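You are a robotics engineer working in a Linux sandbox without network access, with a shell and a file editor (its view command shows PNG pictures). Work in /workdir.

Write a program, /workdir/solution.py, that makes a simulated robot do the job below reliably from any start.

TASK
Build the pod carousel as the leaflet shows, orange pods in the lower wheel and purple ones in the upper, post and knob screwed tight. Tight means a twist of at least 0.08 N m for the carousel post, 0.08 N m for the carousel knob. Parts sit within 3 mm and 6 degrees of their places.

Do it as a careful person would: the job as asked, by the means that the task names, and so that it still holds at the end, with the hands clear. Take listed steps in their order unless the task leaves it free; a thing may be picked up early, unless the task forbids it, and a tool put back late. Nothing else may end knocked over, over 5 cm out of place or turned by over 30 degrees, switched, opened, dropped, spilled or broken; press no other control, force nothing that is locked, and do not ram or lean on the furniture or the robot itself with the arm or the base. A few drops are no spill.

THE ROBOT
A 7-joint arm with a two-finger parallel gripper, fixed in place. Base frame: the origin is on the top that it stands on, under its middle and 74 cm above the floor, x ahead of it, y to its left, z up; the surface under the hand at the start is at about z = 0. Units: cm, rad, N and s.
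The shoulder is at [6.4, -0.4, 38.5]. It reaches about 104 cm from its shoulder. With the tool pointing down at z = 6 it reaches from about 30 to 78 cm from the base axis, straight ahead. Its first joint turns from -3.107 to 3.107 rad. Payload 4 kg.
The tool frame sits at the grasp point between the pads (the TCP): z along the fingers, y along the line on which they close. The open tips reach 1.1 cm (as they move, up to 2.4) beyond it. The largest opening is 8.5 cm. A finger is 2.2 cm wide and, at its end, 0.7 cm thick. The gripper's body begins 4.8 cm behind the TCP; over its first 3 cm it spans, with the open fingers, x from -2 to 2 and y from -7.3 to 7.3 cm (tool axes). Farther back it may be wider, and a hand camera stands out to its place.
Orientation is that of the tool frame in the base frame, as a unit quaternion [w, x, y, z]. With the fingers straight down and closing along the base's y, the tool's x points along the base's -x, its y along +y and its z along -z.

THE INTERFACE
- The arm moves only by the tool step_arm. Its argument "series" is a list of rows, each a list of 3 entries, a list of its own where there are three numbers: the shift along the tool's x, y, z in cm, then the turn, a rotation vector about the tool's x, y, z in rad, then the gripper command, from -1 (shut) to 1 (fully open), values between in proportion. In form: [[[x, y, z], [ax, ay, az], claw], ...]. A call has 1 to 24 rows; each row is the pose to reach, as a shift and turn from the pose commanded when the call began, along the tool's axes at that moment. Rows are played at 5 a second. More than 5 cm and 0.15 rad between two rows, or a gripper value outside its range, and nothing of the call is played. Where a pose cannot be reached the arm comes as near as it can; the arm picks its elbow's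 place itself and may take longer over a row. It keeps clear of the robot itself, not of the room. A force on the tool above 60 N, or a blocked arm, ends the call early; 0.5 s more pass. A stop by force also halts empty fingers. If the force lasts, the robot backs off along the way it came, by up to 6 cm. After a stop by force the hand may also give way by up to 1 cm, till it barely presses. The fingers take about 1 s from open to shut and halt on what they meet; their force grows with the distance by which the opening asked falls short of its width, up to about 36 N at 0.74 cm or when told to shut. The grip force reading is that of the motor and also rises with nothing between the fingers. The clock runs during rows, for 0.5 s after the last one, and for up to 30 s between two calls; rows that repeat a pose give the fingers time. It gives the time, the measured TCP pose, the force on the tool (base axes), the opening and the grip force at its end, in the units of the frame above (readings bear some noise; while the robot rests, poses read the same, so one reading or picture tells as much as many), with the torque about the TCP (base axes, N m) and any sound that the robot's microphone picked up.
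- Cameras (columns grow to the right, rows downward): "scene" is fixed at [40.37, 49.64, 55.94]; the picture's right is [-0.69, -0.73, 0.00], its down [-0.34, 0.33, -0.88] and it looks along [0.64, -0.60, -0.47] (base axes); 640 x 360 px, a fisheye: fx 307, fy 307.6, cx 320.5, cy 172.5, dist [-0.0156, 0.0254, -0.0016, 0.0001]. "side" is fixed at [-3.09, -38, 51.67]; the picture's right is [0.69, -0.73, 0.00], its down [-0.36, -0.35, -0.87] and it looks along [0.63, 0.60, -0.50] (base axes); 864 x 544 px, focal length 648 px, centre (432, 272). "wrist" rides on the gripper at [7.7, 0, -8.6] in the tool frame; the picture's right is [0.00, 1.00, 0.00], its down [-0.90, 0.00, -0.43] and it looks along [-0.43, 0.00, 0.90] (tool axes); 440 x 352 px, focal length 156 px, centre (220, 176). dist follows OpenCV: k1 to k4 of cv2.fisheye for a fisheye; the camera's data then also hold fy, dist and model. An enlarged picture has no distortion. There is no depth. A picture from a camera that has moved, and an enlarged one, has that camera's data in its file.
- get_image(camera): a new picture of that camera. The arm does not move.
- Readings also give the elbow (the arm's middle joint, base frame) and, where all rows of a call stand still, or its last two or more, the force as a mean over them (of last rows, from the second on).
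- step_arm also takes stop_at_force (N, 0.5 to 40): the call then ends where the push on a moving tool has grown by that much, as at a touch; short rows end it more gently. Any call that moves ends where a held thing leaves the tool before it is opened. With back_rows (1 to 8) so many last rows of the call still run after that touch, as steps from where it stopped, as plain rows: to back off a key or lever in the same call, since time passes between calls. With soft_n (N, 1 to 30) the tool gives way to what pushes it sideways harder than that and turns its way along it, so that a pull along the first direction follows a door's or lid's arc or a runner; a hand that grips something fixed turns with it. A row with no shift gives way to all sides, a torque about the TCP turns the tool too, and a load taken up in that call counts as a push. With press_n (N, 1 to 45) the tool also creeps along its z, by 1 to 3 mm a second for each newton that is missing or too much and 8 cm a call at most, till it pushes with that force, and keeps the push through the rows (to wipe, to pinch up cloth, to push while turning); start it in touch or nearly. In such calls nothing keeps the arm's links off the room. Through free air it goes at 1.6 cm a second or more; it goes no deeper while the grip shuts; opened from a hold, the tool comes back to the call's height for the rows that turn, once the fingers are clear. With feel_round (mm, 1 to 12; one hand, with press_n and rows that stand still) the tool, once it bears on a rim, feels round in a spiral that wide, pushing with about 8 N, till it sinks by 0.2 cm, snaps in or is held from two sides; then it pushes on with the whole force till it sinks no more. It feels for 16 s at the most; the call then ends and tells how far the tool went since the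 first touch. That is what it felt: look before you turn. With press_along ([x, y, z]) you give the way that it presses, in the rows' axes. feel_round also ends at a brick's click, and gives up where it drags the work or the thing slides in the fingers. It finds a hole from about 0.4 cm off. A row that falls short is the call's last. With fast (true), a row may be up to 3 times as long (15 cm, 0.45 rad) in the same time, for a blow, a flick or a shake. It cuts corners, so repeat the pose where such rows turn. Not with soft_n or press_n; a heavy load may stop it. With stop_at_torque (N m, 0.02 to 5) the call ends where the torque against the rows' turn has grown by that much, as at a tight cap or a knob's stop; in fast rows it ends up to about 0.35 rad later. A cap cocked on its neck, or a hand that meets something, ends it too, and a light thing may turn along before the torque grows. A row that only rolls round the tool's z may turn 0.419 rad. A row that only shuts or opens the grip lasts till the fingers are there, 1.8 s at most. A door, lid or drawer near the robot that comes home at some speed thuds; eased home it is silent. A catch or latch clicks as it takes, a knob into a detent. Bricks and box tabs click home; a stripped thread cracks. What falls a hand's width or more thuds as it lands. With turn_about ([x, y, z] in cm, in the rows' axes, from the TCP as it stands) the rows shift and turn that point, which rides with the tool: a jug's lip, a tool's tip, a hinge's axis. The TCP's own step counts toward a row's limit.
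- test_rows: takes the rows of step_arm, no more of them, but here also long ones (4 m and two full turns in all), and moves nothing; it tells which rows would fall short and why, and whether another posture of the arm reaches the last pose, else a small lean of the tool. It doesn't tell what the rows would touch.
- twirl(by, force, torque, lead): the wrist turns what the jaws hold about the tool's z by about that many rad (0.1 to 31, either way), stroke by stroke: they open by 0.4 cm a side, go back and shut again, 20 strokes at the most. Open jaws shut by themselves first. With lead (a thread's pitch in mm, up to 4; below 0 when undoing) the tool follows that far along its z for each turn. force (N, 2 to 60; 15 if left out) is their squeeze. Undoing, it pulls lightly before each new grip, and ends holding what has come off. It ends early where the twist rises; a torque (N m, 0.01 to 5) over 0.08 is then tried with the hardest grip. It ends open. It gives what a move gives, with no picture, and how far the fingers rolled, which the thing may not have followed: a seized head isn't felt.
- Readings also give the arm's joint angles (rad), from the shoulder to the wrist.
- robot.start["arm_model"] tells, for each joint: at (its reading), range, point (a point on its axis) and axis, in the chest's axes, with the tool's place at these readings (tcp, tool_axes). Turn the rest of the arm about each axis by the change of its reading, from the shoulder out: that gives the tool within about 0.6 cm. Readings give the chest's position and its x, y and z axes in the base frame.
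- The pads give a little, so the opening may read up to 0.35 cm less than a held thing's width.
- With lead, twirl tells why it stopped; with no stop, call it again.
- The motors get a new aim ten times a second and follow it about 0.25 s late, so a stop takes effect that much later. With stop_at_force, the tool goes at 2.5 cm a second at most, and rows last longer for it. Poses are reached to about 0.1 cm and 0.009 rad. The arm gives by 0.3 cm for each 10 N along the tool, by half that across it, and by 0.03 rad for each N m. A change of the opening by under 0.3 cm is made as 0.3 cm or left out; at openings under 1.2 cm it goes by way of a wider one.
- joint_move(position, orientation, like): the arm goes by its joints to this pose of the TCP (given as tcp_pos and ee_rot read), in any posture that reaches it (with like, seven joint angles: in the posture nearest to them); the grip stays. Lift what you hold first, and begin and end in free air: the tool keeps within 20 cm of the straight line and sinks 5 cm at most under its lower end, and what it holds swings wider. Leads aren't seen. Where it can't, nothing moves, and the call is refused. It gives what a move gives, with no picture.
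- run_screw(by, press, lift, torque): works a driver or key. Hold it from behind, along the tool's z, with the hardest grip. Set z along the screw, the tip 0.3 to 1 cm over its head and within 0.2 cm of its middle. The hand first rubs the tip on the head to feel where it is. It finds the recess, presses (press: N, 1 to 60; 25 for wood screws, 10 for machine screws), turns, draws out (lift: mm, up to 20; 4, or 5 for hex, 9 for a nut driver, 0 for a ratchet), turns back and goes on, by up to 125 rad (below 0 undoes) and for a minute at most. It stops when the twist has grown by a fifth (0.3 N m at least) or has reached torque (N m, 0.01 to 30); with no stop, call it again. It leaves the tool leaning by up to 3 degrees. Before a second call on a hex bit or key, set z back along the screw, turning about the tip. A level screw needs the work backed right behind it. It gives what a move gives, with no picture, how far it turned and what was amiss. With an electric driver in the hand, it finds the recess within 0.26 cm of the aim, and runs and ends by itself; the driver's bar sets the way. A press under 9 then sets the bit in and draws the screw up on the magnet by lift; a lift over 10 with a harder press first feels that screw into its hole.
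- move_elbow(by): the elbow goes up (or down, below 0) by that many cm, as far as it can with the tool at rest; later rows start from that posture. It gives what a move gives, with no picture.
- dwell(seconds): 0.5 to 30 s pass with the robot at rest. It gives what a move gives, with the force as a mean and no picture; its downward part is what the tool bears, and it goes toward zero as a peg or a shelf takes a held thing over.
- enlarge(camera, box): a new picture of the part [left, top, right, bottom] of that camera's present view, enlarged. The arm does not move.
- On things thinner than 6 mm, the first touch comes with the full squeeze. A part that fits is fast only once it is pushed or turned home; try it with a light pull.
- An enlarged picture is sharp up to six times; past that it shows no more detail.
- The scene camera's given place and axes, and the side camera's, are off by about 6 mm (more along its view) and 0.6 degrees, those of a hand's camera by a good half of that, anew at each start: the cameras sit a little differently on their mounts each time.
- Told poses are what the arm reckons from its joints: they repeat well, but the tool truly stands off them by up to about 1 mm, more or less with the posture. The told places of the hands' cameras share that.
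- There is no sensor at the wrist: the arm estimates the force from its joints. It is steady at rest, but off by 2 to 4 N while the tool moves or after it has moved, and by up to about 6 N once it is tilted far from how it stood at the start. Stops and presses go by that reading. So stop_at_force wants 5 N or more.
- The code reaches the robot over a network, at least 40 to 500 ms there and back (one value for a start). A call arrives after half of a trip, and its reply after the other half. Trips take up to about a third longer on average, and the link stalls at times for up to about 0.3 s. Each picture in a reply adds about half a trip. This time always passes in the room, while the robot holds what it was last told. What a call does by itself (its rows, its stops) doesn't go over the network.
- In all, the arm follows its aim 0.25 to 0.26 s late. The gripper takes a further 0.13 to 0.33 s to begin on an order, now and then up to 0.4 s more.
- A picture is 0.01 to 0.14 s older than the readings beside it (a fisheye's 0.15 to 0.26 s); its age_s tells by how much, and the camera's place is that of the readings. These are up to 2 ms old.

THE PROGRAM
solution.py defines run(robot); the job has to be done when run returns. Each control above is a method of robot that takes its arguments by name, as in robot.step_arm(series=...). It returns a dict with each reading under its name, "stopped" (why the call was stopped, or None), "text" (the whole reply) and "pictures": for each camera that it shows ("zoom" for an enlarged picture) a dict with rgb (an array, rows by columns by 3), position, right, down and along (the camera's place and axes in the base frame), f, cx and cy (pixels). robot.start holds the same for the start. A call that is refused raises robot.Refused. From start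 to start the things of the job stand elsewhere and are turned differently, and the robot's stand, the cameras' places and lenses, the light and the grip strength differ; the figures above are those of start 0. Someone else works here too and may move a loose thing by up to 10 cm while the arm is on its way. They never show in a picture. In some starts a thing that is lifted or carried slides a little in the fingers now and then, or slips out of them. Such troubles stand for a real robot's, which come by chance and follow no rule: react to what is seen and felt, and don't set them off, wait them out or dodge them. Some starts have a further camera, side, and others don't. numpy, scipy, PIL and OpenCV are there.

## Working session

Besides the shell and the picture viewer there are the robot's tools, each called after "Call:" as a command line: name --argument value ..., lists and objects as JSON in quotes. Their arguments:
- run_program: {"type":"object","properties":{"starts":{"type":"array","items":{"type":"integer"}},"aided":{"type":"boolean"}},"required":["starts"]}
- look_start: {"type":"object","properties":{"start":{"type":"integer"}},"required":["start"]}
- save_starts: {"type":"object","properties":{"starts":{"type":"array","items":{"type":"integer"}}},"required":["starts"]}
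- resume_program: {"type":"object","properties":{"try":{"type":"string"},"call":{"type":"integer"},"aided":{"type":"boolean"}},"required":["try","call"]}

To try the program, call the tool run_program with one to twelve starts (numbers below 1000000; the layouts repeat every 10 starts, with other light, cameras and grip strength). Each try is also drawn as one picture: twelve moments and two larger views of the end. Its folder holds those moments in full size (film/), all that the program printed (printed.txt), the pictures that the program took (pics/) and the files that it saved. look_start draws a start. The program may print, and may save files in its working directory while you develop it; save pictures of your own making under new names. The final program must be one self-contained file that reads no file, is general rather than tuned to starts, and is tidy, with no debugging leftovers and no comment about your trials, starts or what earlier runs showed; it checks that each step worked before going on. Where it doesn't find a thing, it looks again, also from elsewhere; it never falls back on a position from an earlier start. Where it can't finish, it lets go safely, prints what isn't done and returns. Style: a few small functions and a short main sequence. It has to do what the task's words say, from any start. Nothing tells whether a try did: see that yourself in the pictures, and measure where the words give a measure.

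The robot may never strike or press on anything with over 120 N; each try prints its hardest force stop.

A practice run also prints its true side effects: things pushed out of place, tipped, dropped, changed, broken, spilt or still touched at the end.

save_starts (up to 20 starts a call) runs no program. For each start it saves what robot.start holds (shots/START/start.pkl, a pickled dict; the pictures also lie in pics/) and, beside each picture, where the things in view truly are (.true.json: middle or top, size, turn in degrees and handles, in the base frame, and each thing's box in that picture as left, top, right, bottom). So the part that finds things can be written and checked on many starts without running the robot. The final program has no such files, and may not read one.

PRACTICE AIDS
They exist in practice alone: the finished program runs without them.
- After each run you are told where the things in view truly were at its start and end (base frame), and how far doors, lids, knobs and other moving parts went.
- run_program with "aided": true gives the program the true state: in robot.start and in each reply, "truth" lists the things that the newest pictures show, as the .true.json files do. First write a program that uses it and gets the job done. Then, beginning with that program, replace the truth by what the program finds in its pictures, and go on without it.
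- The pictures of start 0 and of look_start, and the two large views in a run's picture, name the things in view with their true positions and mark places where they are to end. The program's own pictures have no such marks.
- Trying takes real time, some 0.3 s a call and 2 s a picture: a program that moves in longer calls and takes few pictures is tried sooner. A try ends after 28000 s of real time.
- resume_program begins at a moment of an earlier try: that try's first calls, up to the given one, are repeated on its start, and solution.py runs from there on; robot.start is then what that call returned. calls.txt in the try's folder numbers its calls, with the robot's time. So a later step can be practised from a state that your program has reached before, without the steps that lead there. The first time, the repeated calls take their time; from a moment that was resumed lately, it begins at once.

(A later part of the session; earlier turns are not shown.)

Call:
run_program --starts '[37,39,41,33,40,42,44,45,48,56]' --aided true

```text
start 37: the program ran to its end; ended at 1600 s after 909 calls; force stops 0; side effects: none; picture: runs/015_start37/film.png
truly, at the start (base frame, cm): carousel foot middle [52.5, 10.4, 1.4], turned -157.0 degrees; brass bearing middle [77.0, 40.5, 0.6], turned 153.0 degrees; spacer sleeve middle [42.4, -19.6, 2.2], turned -13.0 degrees; pod wheel middle [67.2, 11.3, 1.2], turned -90.0 degrees; hazelnut coffee pod middle [72.8, 29.2, 2.2], turned 165.0 degrees; hazelnut coffee pod middle [57.7, 27.5, 2.2], turned 112.0 degrees; hazelnut coffee pod middle [85.0, 16.4, 2.2], turned -154.0 degrees; hazelnut coffee pod middle [61.4, 46.1, 2.2], turned -7.0 degrees; pod wheel middle [50.9, -4.9, 1.2], turned -90.0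 degrees; espresso coffee pod middle [28.9, -4.2, 2.2], turned -32.0 degrees; espresso coffee pod middle [16.4, 7.0, 2.2], turned 114.0 degrees; espresso coffee pod middle [37.6, 20.2, 2.2], turned 124.0 degrees; espresso coffee pod middle [34.9, -16.0, 2.2], turned -156.0 degrees; carousel post middle [45.3, 39.4, 1.1], turned -60.0 degrees; carousel knob middle [46.2, 22.8, 1.5], turned -170.0 degrees; carousel leaflet middle [72.3, -12.1, 13.3], turned -134.0 degrees
truly, at the end (base frame, cm): carousel foot middle [52.6, 10.3, 1.4], turned -158.0 degrees; brass bearing middle [69.1, 31.0, 0.6], turned 129.0 degrees; spacer sleeve middle [42.4, -19.6, 2.2], turned -13.0 degrees; pod wheel middle [67.2, 11.3, 1.2], turned -90.0 degrees; hazelnut coffee pod middle [72.8, 29.1, 2.2], turned 165.0 degrees; hazelnut coffee pod middle [57.7, 27.5, 2.2], turned 112.0 degrees; hazelnut coffee pod middle [85.0, 16.4, 2.2], turned -154.0 degrees; hazelnut coffee pod middle [61.4, 46.1, 2.2], turned -7.0 degrees; pod wheel middle [50.9, -4.9, 1.2], turned -90.0 degrees; espresso coffee pod middle [28.9, -4.2, 2.2], turned -32.0 degrees; espresso coffee pod middle [16.4, 7.0, 2.2], turned 114.0 degrees; espresso coffee pod middle [37.6, 20.2, 2.2], turned 124.0 degrees; espresso coffee pod middle [34.9, -16.0, 2.2], turned -156.0 degrees; carousel post middle [52.6, 10.3, 8.4], turned -83.0 degrees; carousel knob middle [42.0, 28.3, 1.5], turned -35.0 degrees; nylon bush middle [20.2, -27.2, 0.5], turned -135.0 degrees
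Trying again: the knob left the fingers
Trying again: the bearing left the fingers
Trying again: the bearing left the fingers
Trying again: no bearing was found
Trying again: no bearing was found
Trying again: no bearing was found
Trying again: no bearing was found
Trying again: no bearing was found
Trying again: no bearing was found
Trying again: no bearing was found
Trying again: no bearing was found
Trying again: no bearing was found
Trying again: no bearing was found
Trying again: no bearing was found
Trying again: no bearing was found
Not finished: the bearing could not be mounted. Not mounted: bearing, wheel, orange pod, orange pod, orange pod, orange pod, sleeve, wheel, purple pod, purple pod, purple pod, purple pod, knob
calls 909 pics 527 time 1600.0 cpu 202

start 39: the program ran to its end; ended at 1232 s after 584 calls; force stops 0; side effects: none; picture: runs/015_start39/film.png
truly, at the start (base frame, cm): carousel foot middle [42.4, -6.9, 1.4], turned -33.0 degrees; brass bearing middle [17.1, 21.8, 0.6], turned 60.0 degrees; spacer sleeve middle [50.0, -16.3, 2.2], turned 163.0 degrees; pod wheel middle [37.4, 15.5, 1.2], turned -61.0 degrees; hazelnut coffee pod middle [34.5, -17.9, 2.2], turned -160.0 degrees; hazelnut coffee pod middle [17.0, 1.3, 2.2], turned 128.0 degrees; hazelnut coffee pod middle [29.5, 34.9, 2.2], turned -40.0 degrees; hazelnut coffee pod middle [20.7, 9.3, 2.2], turned -129.0 degrees; pod wheel middle [62.2, -8.1, 1.2], turned 24.0 degrees; espresso coffee pod middle [51.9, -33.2, 2.2], turned -37.0 degrees; espresso coffee pod middle [45.0, -27.4, 2.2], turned 48.0 degrees; espresso coffee pod middle [64.8, -36.4, 2.2], turned -61.0 degrees; espresso coffee pod middle [79.3, -3.0, 2.2], turned 179.0 degrees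; carousel post middle [24.6, -0.2, 1.1], turned 138.0 degrees; carousel knob middle [27.2, -9.9, 1.5], turned -44.0 degrees; thumb nut middle [71.4, -41.7, 0.7], turned 135.0 degrees
truly, at the end (base frame, cm): carousel foot middle [42.4, -6.9, 1.4], turned -41.0 degrees; brass bearing middle [42.3, -6.9, 3.8], turned 59.0 degrees; spacer sleeve middle [42.4, -6.9, 9.0], turned 166.0 degrees; pod wheel middle [42.4, -6.8, 5.6], turned -142.0 degrees; hazelnut coffee pod middle [45.8, -11.1, 7.0], turned 180.0 degrees; hazelnut coffee pod middle [38.9, -2.4, 7.0], turned -4.0 degrees; hazelnut coffee pod middle [46.7, -3.4, 7.0], turned -95.0 degrees; hazelnut coffee pod middle [38.2, -10.2, 7.0], turned 70.0 degrees; pod wheel middle [42.3, -6.9, 12.4], turned 39.0 degrees; espresso coffee pod middle [39.0, -2.6, 13.8], turned 20.0 degrees; espresso coffee pod middle [38.1, -10.3, 13.8], turned 99.0 degrees; espresso coffee pod middle [46.7, -3.4, 13.8], turned -41.0 degrees; espresso coffee pod middle [45.8, -11.2, 13.8], turned -150.0 degrees; carousel post middle [42.4, -6.9, 8.4], turned -91.0 degrees; carousel knob middle [42.4, -6.9, 16.3], turned -132.0 degrees; carousel leaflet middle [64.6, 20.2, 13.3], turned -45.0 degrees
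Trying again: the orange pod left the fingers
Trying again: the orange pod left the fingers
Trying again: a part is missing from the carousel
Trying again: the fingers missed the orange pod
Trying again: no orange pod was found
Trying again: the knob left the fingers
calls 584 pics 173 time 1232.2 cpu 79

start 41: the program ran to its end; ended at 869 s after 449 calls; force stops 0; side effects: none; picture: runs/015_start41/film.png
truly, at the start (base frame, cm): carousel foot middle [51.3, 12.0, 1.4], turned -141.0 degrees; brass bearing middle [78.1, 23.0, 0.6], turned -4.0 degrees; spacer sleeve middle [26.1, -8.9, 2.2], turned -101.0 degrees; pod wheel middle [67.2, 11.3, 1.2], turned -90.0 degrees; hazelnut coffee pod middle [80.3, 44.6, 2.2], turned -35.0 degrees; hazelnut coffee pod middle [47.6, 26.4, 2.2], turned -31.0 degrees; hazelnut coffee pod middle [47.4, 42.7, 2.2], turned -48.0 degrees; hazelnut coffee pod middle [62.1, 42.2, 2.2], turned 44.0 degrees; pod wheel middle [50.9, -5.0, 1.2], turned -90.0 degrees; espresso coffee pod middle [22.8, 19.1, 2.2], turned 87.0 degrees; espresso coffee pod middle [27.1, 3.2, 2.2], turned -122.0 degrees; espresso coffee pod middle [44.5, -23.1, 2.2], turned 160.0 degrees; espresso coffee pod middle [26.1, -20.2, 2.2], turned 141.0 degrees; carousel post middle [36.3, 21.4, 1.1], turned 175.0 degrees; carousel knob middle [60.5, 29.4, 1.5], turned 136.0 degrees; nylon bush middle [20.1, -27.2, 0.5], turned -135.0 degrees
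truly, at the end (base frame, cm): carousel foot middle [51.3, 11.9, 1.4], turned -142.0 degrees; brass bearing middle [51.3, 11.8, 3.8], turned -52.0 degrees; spacer sleeve middle [26.1, -8.9, 2.2], turned -101.0 degrees; pod wheel middle [67.2, 11.3, 1.2], turned -90.0 degrees; hazelnut coffee pod middle [55.2, 8.2, 7.0], turned 3.0 degrees; hazelnut coffee pod middle [41.7, 33.8, 2.2], turned 97.0 degrees; hazelnut coffee pod middle [55.1, 15.8, 7.0], turned -114.0 degrees; hazelnut coffee pod middle [47.5, 15.6, 7.0], turned 64.0 degrees; pod wheel middle [51.3, 11.8, 5.6], turned -44.0 degrees; espresso coffee pod middle [22.8, 19.1, 2.2], turned 87.0 degrees; espresso coffee pod middle [27.1, 3.2, 2.2], turned -122.0 degrees; espresso coffee pod middle [44.5, -23.1, 2.2], turned 160.0 degrees; espresso coffee pod middle [26.1, -20.2, 2.2], turned 141.0 degrees; carousel post middle [51.3, 11.9, 8.4], turned -97.0 degrees; carousel knob middle [52.5, 26.9, 1.5], turned 40.0 degrees
Trying again: the bearing left the fingers
Trying again: the orange pod left the fingers
Trying again: the orange pod left the fingers
Trying again: the fingers missed the orange pod
Trying again: the fingers missed the orange pod
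Trying again: the fingers missed the orange pod
Trying again: the fingers missed the orange pod
Trying again: the fingers missed the orange pod
Trying again: the fingers missed the orange pod
Trying again: the fingers missed the orange pod
Trying again: the fingers missed the orange pod
Trying again: the fingers missed the orange pod
Trying again: the fingers missed the orange pod
Trying again: the fingers missed the orange pod
Trying again: the fingers missed the orange pod
Trying again: the fingers missed the orange pod
Trying again: the fingers missed the orange pod
Trying again: the fingers missed the orange pod
Trying again: the fingers missed the orange pod
Trying again: the fingers missed the orange pod
Trying again: the fingers missed the orange pod
Trying again: the fingers missed the orange pod
Not finished: the orange pod could not be mounted. Not mounted: orange pod, sleeve, wheel, purple pod, purple pod, purple pod, purple pod, knob
calls 449 pics 118 time 868.9 cpu 64

start 33: the program ran to its end; ended at 954 s after 397 calls; force stops 0; side effects: none; picture: runs/015_start33/film.png
truly, at the start (base frame, cm): carousel foot middle [52.0, 20.8, 1.4], turned -132.0 degrees; brass bearing middle [49.7, 49.3, 0.6], turned -158.0 degrees; spacer sleeve middle [33.5, -10.2, 2.2], turned -44.0 degrees; pod wheel middle [67.2, 18.4, 1.2], turned -90.0 degrees; hazelnut coffee pod middle [90.3, 27.7, 2.2], turned 166.0 degrees; hazelnut coffee pod middle [80.9, 35.0, 2.2], turned -22.0 degrees; hazelnut coffee pod middle [38.6, 29.1, 2.2], turned 80.0 degrees; hazelnut coffee pod middle [72.9, 37.4, 2.2], turned 139.0 degrees; pod wheel middle [44.5, -1.1, 1.2], turned 39.0 degrees; espresso coffee pod middle [29.7, 24.6, 2.2], turned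 -115.0 degrees; espresso coffee pod middle [24.8, 15.0, 2.2], turned -45.0 degrees; espresso coffee pod middle [25.3, 2.4, 2.2], turned -27.0 degrees; espresso coffee pod middle [35.6, -17.7, 2.2], turned 88.0 degrees; carousel post middle [38.7, 13.2, 1.1], turned -21.0 degrees; carousel knob middle [61.1, 43.9, 1.5], turned -29.0 degrees
truly, at the end (base frame, cm): carousel foot middle [52.1, 20.8, 1.4], turned -132.0 degrees; brass bearing middle [52.1, 20.8, 3.8], turned 142.0 degrees; spacer sleeve middle [52.1, 20.8, 9.0], turned 16.0 degrees; pod wheel middle [52.1, 20.8, 12.4], turned -142.0 degrees; hazelnut coffee pod middle [56.4, 24.3, 7.0], turned 75.0 degrees; hazelnut coffee pod middle [48.7, 25.1, 7.0], turned -86.0 degrees; hazelnut coffee pod middle [47.8, 17.4, 7.0], turned 53.0 degrees; hazelnut coffee pod middle [55.5, 16.5, 7.0], turned -164.0 degrees; pod wheel middle [52.1, 20.8, 5.6], turned -52.0 degrees; espresso coffee pod middle [47.8, 17.4, 13.8], turned -89.0 degrees; espresso coffee pod middle [48.7, 25.1, 13.8], turned 14.0 degrees; espresso coffee pod middle [56.5, 24.3, 13.8], turned -128.0 degrees; espresso coffee pod middle [55.6, 16.5, 13.8], turned 43.0 degrees; carousel post middle [52.1, 20.8, 8.4], turned -76.0 degrees; carousel knob middle [52.1, 20.8, 16.3], turned 82.0 degrees; carousel leaflet middle [73.4, -4.3, 13.3], turned -135.0 degrees
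calls 397 pics 101 time 954.1 cpu 47

start 40: the program ran to its end; ended at 956 s after 411 calls; force stops 0; side effects: none; picture: runs/015_start40/film.png
truly, at the start (base frame, cm): carousel foot middle [52.9, 17.2, 1.4], turned -134.0 degrees; brass bearing middle [62.6, 43.4, 0.6], turned 23.0 degrees; spacer sleeve middle [55.5, -16.4, 2.2], turned 103.0 degrees; pod wheel middle [74.3, 18.4, 1.2], turned -90.0 degrees; hazelnut coffee pod middle [86.8, 36.0, 2.2], turned 4.0 degrees; hazelnut coffee pod middle [74.7, 50.1, 2.2], turned 119.0 degrees; hazelnut coffee pod middle [67.1, 37.2, 2.2], turned -85.0 degrees; hazelnut coffee pod middle [50.5, 35.8, 2.2], turned 111.0 degrees; pod wheel middle [58.0, 2.1, 1.2], turned -90.0 degrees; espresso coffee pod middle [35.3, 1.3, 2.2], turned -113.0 degrees; espresso coffee pod middle [48.5, -12.1, 2.2], turned -151.0 degrees; espresso coffee pod middle [25.0, 25.5, 2.2], turned -85.0 degrees; espresso coffee pod middle [30.3, -9.3, 2.2], turned 129.0 degrees; carousel post middle [35.7, 19.5, 1.1], turned -82.0 degrees; carousel knob middle [61.6, 27.5, 1.5], turned -74.0 degrees; carousel leaflet middle [79.6, -3.2, 13.3], turned -135.0 degrees
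truly, at the end (base frame, cm): carousel foot middle [53.1, 16.9, 1.4], turned -151.0 degrees; brass bearing middle [53.2, 16.9, 3.8], turned -59.0 degrees; spacer sleeve middle [53.2, 16.9, 9.0], turned 127.0 degrees; pod wheel middle [53.2, 16.9, 12.4], turned -142.0 degrees; hazelnut coffee pod middle [56.6, 12.6, 7.0], turned 66.0 degrees; hazelnut coffee pod middle [57.5, 20.2, 7.0], turned 29.0 degrees; hazelnut coffee pod middle [48.9, 13.5, 7.0], turned -157.0 degrees; hazelnut coffee pod middle [49.8, 21.3, 7.0], turned 113.0 degrees; pod wheel middle [53.2, 16.9, 5.6], turned 128.0 degrees; espresso coffee pod middle [49.8, 21.3, 13.8], turned 178.0 degrees; espresso coffee pod middle [48.9, 13.5, 13.8], turned -128.0 degrees; espresso coffee pod middle [56.6, 12.6, 13.8], turned -15.0 degrees; espresso coffee pod middle [57.5, 20.3, 13.8], turned -179.0 degrees; carousel post middle [53.1, 16.9, 8.4], turned -56.0 degrees; carousel knob middle [53.1, 16.9, 16.3], turned 99.0 degrees; carousel leaflet middle [79.6, -3.2, 13.3], turned -135.0 degrees
calls 411 pics 103 time 955.6 cpu 47

start 42: the program ran to its end; ended at 1230 s after 566 calls; force stops 0; side effects: none; picture: runs/015_start42/film.png
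truly, at the start (base frame, cm): carousel foot middle [52.8, 22.6, 1.4], turned -133.0 degrees; brass bearing middle [74.1, 46.9, 0.6], turned -169.0 degrees; spacer sleeve middle [37.9, 16.2, 2.2], turned 26.0 degrees; pod wheel middle [70.7, 21.9, 1.2], turned -90.0 degrees; hazelnut coffee pod middle [59.9, 34.5, 2.2], turned -168.0 degrees; hazelnut coffee pod middle [51.7, 39.5, 2.2], turned -140.0 degrees; hazelnut coffee pod middle [86.0, 43.8, 2.2], turned -154.0 degrees; hazelnut coffee pod middle [63.2, 50.3, 2.2], turned 164.0 degrees; pod wheel middle [53.5, 4.9, 1.2], turned -98.0 degrees; espresso coffee pod middle [30.7, 22.6, 2.2], turned 89.0 degrees; espresso coffee pod middle [52.0, -16.5, 2.2], turned -122.0 degrees; espresso coffee pod middle [36.2, 29.0, 2.2], turned 13.0 degrees; espresso coffee pod middle [26.7, 11.4, 2.2], turned 157.0 degrees; carousel post middle [34.9, -7.9, 1.1], turned -123.0 degrees; carousel knob middle [45.0, 34.1, 1.5], turned 151.0 degrees; carousel leaflet middle [76.1, 0.3, 13.3], turned -135.0 degrees
truly, at the end (base frame, cm): carousel foot middle [52.9, 22.5, 1.4], turned -146.0 degrees; brass bearing middle [53.0, 22.5, 3.8], turned 111.0 degrees; spacer sleeve middle [52.9, 22.5, 9.0], turned 14.0 degrees; pod wheel middle [53.0, 22.5, 5.6], turned 21.0 degrees; hazelnut coffee pod middle [58.0, 24.5, 7.0], turned -72.0 degrees; hazelnut coffee pod middle [48.0, 20.5, 7.0], turned -156.0 degrees; hazelnut coffee pod middle [55.1, 17.4, 7.0], turned -110.0 degrees; hazelnut coffee pod middle [51.0, 27.6, 7.0], turned 27.0 degrees; pod wheel middle [52.9, 22.5, 12.4], turned -69.0 degrees; espresso coffee pod middle [47.8, 20.6, 13.8], turned 60.0 degrees; espresso coffee pod middle [55.1, 17.4, 13.8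], turned -103.0 degrees; espresso coffee pod middle [51.0, 27.7, 13.8], turned 34.0 degrees; espresso coffee pod middle [58.1, 24.6, 13.8], turned 139.0 degrees; carousel post middle [52.9, 22.5, 8.4], turned -79.0 degrees; carousel knob middle [52.9, 22.5, 16.3], turned 140.0 degrees; carousel leaflet middle [76.1, 0.3, 13.3], turned -135.0 degrees
Trying again: no post was found
calls 566 pics 188 time 1229.6 cpu 91

start 44: the program ran to its end; ended at 1045 s after 410 calls; force stops 0; side effects: none; picture: runs/015_start44/film.png
truly, at the start (base frame, cm): carousel foot middle [39.7, -3.9, 1.4], turned -42.0 degrees; brass bearing middle [12.6, 30.9, 0.6], turned 110.0 degrees; spacer sleeve middle [70.3, -21.2, 2.2], turned -7.0 degrees; pod wheel middle [41.7, 14.1, 1.2], turned 0.0 degrees; hazelnut coffee pod middle [21.6, 0.7, 2.2], turned 99.0 degrees; hazelnut coffee pod middle [15.9, 16.4, 2.2], turned -19.0 degrees; hazelnut coffee pod middle [32.4, 31.2, 2.2], turned 163.0 degrees; hazelnut coffee pod middle [22.3, 24.5, 2.2], turned 41.0 degrees; pod wheel middle [58.0, -2.1, 1.2], turned 0.0 degrees; espresso coffee pod middle [65.1, -38.3, 2.2], turned -39.0 degrees; espresso coffee pod middle [44.4, -16.6, 2.2], turned -157.0 degrees; espresso coffee pod middle [46.2, -28.9, 2.2], turned 22.0 degrees; espresso coffee pod middle [36.2, -22.1, 2.2], turned 82.0 degrees; carousel post middle [24.5, -14.0, 1.1], turned -59.0 degrees; carousel knob middle [28.4, 4.6, 1.5], turned -121.0 degrees; carousel leaflet middle [63.9, 20.0, 13.3], turned -44.0 degrees
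truly, at the end (base frame, cm): carousel foot middle [39.6, -3.9, 1.4], turned -48.0 degrees; brass bearing middle [39.6, -3.9, 3.8], turned 140.0 degrees; spacer sleeve middle [39.6, -3.8, 9.0], turned -26.0 degrees; pod wheel middle [39.6, -3.8, 12.4], turned -49.0 degrees; hazelnut coffee pod middle [35.4, -7.5, 7.0], turned 27.0 degrees; hazelnut coffee pod middle [36.1, 0.2, 7.0], turned 53.0 degrees; hazelnut coffee pod middle [43.8, -0.2, 7.0], turned 147.0 degrees; hazelnut coffee pod middle [43.1, -7.9, 7.0], turned -67.0 degrees; pod wheel middle [39.6, -3.8, 5.6], turned -49.0 degrees; espresso coffee pod middle [43.2, -8.0, 13.8], turned -77.0 degrees; espresso coffee pod middle [35.5, -7.4, 13.8], turned -161.0 degrees; espresso coffee pod middle [43.8, -0.2, 13.8], turned 64.0 degrees; espresso coffee pod middle [36.0, 0.3, 13.8], turned 96.0 degrees; carousel post middle [39.6, -3.9, 8.4], turned -103.0 degrees; carousel knob middle [39.6, -3.9, 16.3], turned 79.0 degrees; carousel leaflet middle [63.9, 20.0, 13.3], turned -44.0 degrees
calls 410 pics 106 time 1045.2 cpu 53

start 45: the program ran to its end; ended at 1084 s after 479 calls; force stops 0; side effects: none; picture: runs/015_start45/film.png
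truly, at the start (base frame, cm): carousel foot middle [16.2, -51.3, 1.4], turned 127.0 degrees; brass bearing middle [38.3, -78.0, 0.6], turned -26.0 degrees; spacer sleeve middle [-14.7, -36.1, 2.2], turned -77.0 degrees; pod wheel middle [11.3, -67.2, 1.2], turned -180.0 degrees; hazelnut coffee pod middle [33.7, -54.1, 2.2], turned 84.0 degrees; hazelnut coffee pod middle [25.2, -40.9, 2.2], turned -30.0 degrees; hazelnut coffee pod middle [42.0, -57.8, 2.2], turned -74.0 degrees; hazelnut coffee pod middle [46.7, -71.6, 2.2], turned -96.0 degrees; pod wheel middle [-3.5, -49.3, 1.2], turned 176.0 degrees; espresso coffee pod middle [12.1, -23.7, 2.2], turned -111.0 degrees; espresso coffee pod middle [-22.1, -43.4, 2.2], turned -97.0 degrees; espresso coffee pod middle [-11.2, -30.3, 2.2], turned 145.0 degrees; espresso coffee pod middle [7.1, -34.7, 2.2], turned 30.0 degrees; carousel post middle [-6.6, -22.1, 1.1], turned 108.0 degrees; carousel knob middle [28.4, -83.2, 1.5], turned 97.0 degrees
truly, at the end (base frame, cm): carousel foot middle [16.2, -51.4, 1.4], turned 127.0 degrees; brass bearing middle [16.2, -51.4, 3.8], turned -96.0 degrees; spacer sleeve middle [16.2, -51.3, 9.0], turned -28.0 degrees; pod wheel middle [16.2, -51.4, 12.4], turned -150.0 degrees; hazelnut coffee pod middle [21.0, -48.7, 7.0], turned 73.0 degrees; hazelnut coffee pod middle [13.5, -46.7, 7.0], turned 14.0 degrees; hazelnut coffee pod middle [11.5, -54.2, 7.0], turned -64.0 degrees; hazelnut coffee pod middle [19.1, -56.3, 7.0], turned 134.0 degrees; pod wheel middle [16.2, -51.4, 5.6], turned -150.0 degrees; espresso coffee pod middle [19.0, -56.1, 13.8], turned -146.0 degrees; espresso coffee pod middle [11.4, -54.2, 13.8], turned -55.0 degrees; espresso coffee pod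 middle [21.0, -48.7, 13.8], turned 104.0 degrees; espresso coffee pod middle [13.5, -46.7, 13.8], turned -45.0 degrees; carousel post middle [16.2, -51.4, 8.4], turned 51.0 degrees; carousel knob middle [16.2, -51.4, 16.3], turned 19.0 degrees; carousel leaflet middle [-10.3, -73.5, 13.3], turned 135.0 degrees
Trying again: the post left the fingers
calls 479 pics 123 time 1083.5 cpu 58

start 48: the program ran to its end; ended at 1047 s after 433 calls; force stops 0; side effects: none; picture: runs/015_start48/film.png
truly, at the start (base frame, cm): carousel foot middle [48.3, 18.2, 1.4], turned -127.0 degrees; brass bearing middle [62.8, 41.7, 0.6], turned -133.0 degrees; spacer sleeve middle [19.9, 10.9, 2.2], turned -113.0 degrees; pod wheel middle [69.0, 22.5, 1.2], turned -76.0 degrees; hazelnut coffee pod middle [34.3, 16.4, 2.2], turned 136.0 degrees; hazelnut coffee pod middle [90.1, 28.2, 2.2], turned 120.0 degrees; hazelnut coffee pod middle [70.0, 34.1, 2.2], turned -137.0 degrees; hazelnut coffee pod middle [80.9, 32.5, 2.2], turned -121.0 degrees; pod wheel middle [50.9, 2.1, 1.2], turned -90.0 degrees; espresso coffee pod middle [23.8, 24.3, 2.2], turned -145.0 degrees; espresso coffee pod middle [34.1, -8.9, 2.2], turned 152.0 degrees; espresso coffee pod middle [41.0, 33.8, 2.2], turned -160.0 degrees; espresso coffee pod middle [31.0, -1.7, 2.2], turned 40.0 degrees; carousel post middle [28.0, 6.9, 1.1], turned -174.0 degrees; carousel knob middle [54.7, 31.4, 1.5], turned -65.0 degrees
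truly, at the end (base frame, cm): carousel foot middle [48.3, 18.1, 1.4], turned -131.0 degrees; brass bearing middle [48.3, 18.2, 3.8], turned -178.0 degrees; spacer sleeve middle [48.3, 18.1, 9.0], turned -73.0 degrees; pod wheel middle [48.4, 18.2, 12.4], turned -154.0 degrees; hazelnut coffee pod middle [43.3, 15.7, 7.0], turned 148.0 degrees; hazelnut coffee pod middle [46.0, 23.1, 7.0], turned 34.0 degrees; hazelnut coffee pod middle [53.4, 20.6, 7.0], turned -45.0 degrees; hazelnut coffee pod middle [50.7, 13.3, 7.0], turned -29.0 degrees; pod wheel middle [48.3, 18.2, 5.6], turned -64.0 degrees; espresso coffee pod middle [43.4, 15.7, 13.8], turned -119.0 degrees; espresso coffee pod middle [50.7, 13.3, 13.8], turned 139.0 degrees; espresso coffee pod middle [46.0, 23.0, 13.8], turned -178.0 degrees; espresso coffee pod middle [53.3, 20.5, 13.8], turned 22.0 degrees; carousel post middle [48.3, 18.1, 8.4], turned 114.0 degrees; carousel knob middle [48.3, 18.1, 16.3], turned 147.0 degrees; carousel leaflet middle [71.2, -5.8, 13.3], turned -134.0 degrees
calls 433 pics 105 time 1046.9 cpu 54

start 56: the program ran to its end; ended at 701 s after 317 calls; force stops 0; side effects: none; picture: runs/015_start56/film.png
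truly, at the start (base frame, cm): carousel foot middle [52.3, 11.2, 1.4], turned -129.0 degrees; brass bearing middle [89.4, 12.0, 0.6], turned 97.0 degrees; spacer sleeve middle [30.4, 11.5, 2.2], turned 61.0 degrees; pod wheel middle [67.2, 11.3, 1.2], turned -90.0 degrees; hazelnut coffee pod middle [48.6, 45.6, 2.2], turned 2.0 degrees; hazelnut coffee pod middle [86.5, 30.8, 2.2], turned 171.0 degrees; hazelnut coffee pod middle [56.9, 25.9, 2.2], turned -92.0 degrees; hazelnut coffee pod middle [63.0, 47.8, 2.2], turned 79.0 degrees; pod wheel middle [50.9, -4.9, 1.2], turned -90.0 degrees; espresso coffee pod middle [34.0, 17.7, 2.2], turned -88.0 degrees; espresso coffee pod middle [27.4, -17.1, 2.2], turned -117.0 degrees; espresso coffee pod middle [38.5, -19.9, 2.2], turned -148.0 degrees; espresso coffee pod middle [34.8, -11.8, 2.2], turned 160.0 degrees; carousel post middle [31.9, -1.0, 1.1], turned 57.0 degrees; carousel knob middle [43.0, 27.8, 1.5], turned 22.0 degrees
truly, at the end (base frame, cm): carousel foot middle [52.3, 11.1, 1.4], turned -129.0 degrees; spacer sleeve middle [30.4, 11.5, 2.2], turned 61.0 degrees; pod wheel middle [67.2, 11.3, 1.2], turned -90.0 degrees; hazelnut coffee pod middle [48.6, 45.6, 2.2], turned 2.0 degrees; hazelnut coffee pod middle [57.0, 8.2, 7.0], turned -146.0 degrees; hazelnut coffee pod middle [56.9, 25.9, 2.2], turned -92.0 degrees; hazelnut coffee pod middle [71.3, 54.1, 2.2], turned 157.0 degrees; pod wheel middle [52.3, 11.1, 5.6], turned -30.0 degrees; espresso coffee pod middle [34.0, 17.7, 2.2], turned -88.0 degrees; espresso coffee pod middle [27.4, -17.1, 2.2], turned -117.0 degrees; espresso coffee pod middle [38.5, -19.9, 2.2], turned -148.0 degrees; espresso coffee pod middle [34.8, -11.8,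 2.2], turned 160.0 degrees; carousel post middle [52.3, 11.1, 8.4], turned -126.0 degrees; carousel knob middle [42.8, 28.3, 1.5], turned 77.0 degrees
Trying again: the orange pod left the fingers
Trying again: the fingers missed the orange pod
Trying again: the fingers missed the orange pod
Trying again: the fingers missed the orange pod
Trying again: the fingers missed the orange pod
Trying again: the fingers missed the orange pod
Trying again: the fingers missed the orange pod
Trying again: the fingers missed the orange pod
Trying again: the fingers missed the orange pod
Trying again: the fingers missed the orange pod
Trying again: the fingers missed the orange pod
Trying again: the fingers missed the orange pod
Trying again: the fingers missed the orange pod
Trying again: the fingers missed the orange pod
Trying again: the fingers missed the orange pod
Not finished: the orange pod could not be mounted. Not mounted: orange pod, orange pod, orange pod, sleeve, wheel, purple pod, purple pod, purple pod, purple pod, knob
calls 317 pics 84 time 700.8 cpu 44
```

```bash
cd /workdir; ls; wc -l src/*.py; ls runs | tail -30
```

```text
build.py
dev.py
ds.py
dv.py
lib.py
lib0.py
mont.py
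pics
rel.py
runs
shots
sl.py
solution.py
src
st.py
start0
sub.py
tmp
v.py
  273 src/a_geom.py
  132 src/b_see.py
   86 src/c_find.py
  166 src/d_room.py
  204 src/e_arm.py
  595 src/f_job.py
  132 src/z_dev.py
 1588 total
008_start26
008_start27
008_start28
008_start29
009_start21
010_start24
010_start31
011_start36
012_start30
012_start32
012_start33
012_start34
012_start35
012_start37
012_start38
012_start39
012_start41
012_start46
013_start37
014_start37
015_start33
015_start37
015_start39
015_start40
015_start41
015_start42
015_start44
015_start45
015_start48
015_start56
```

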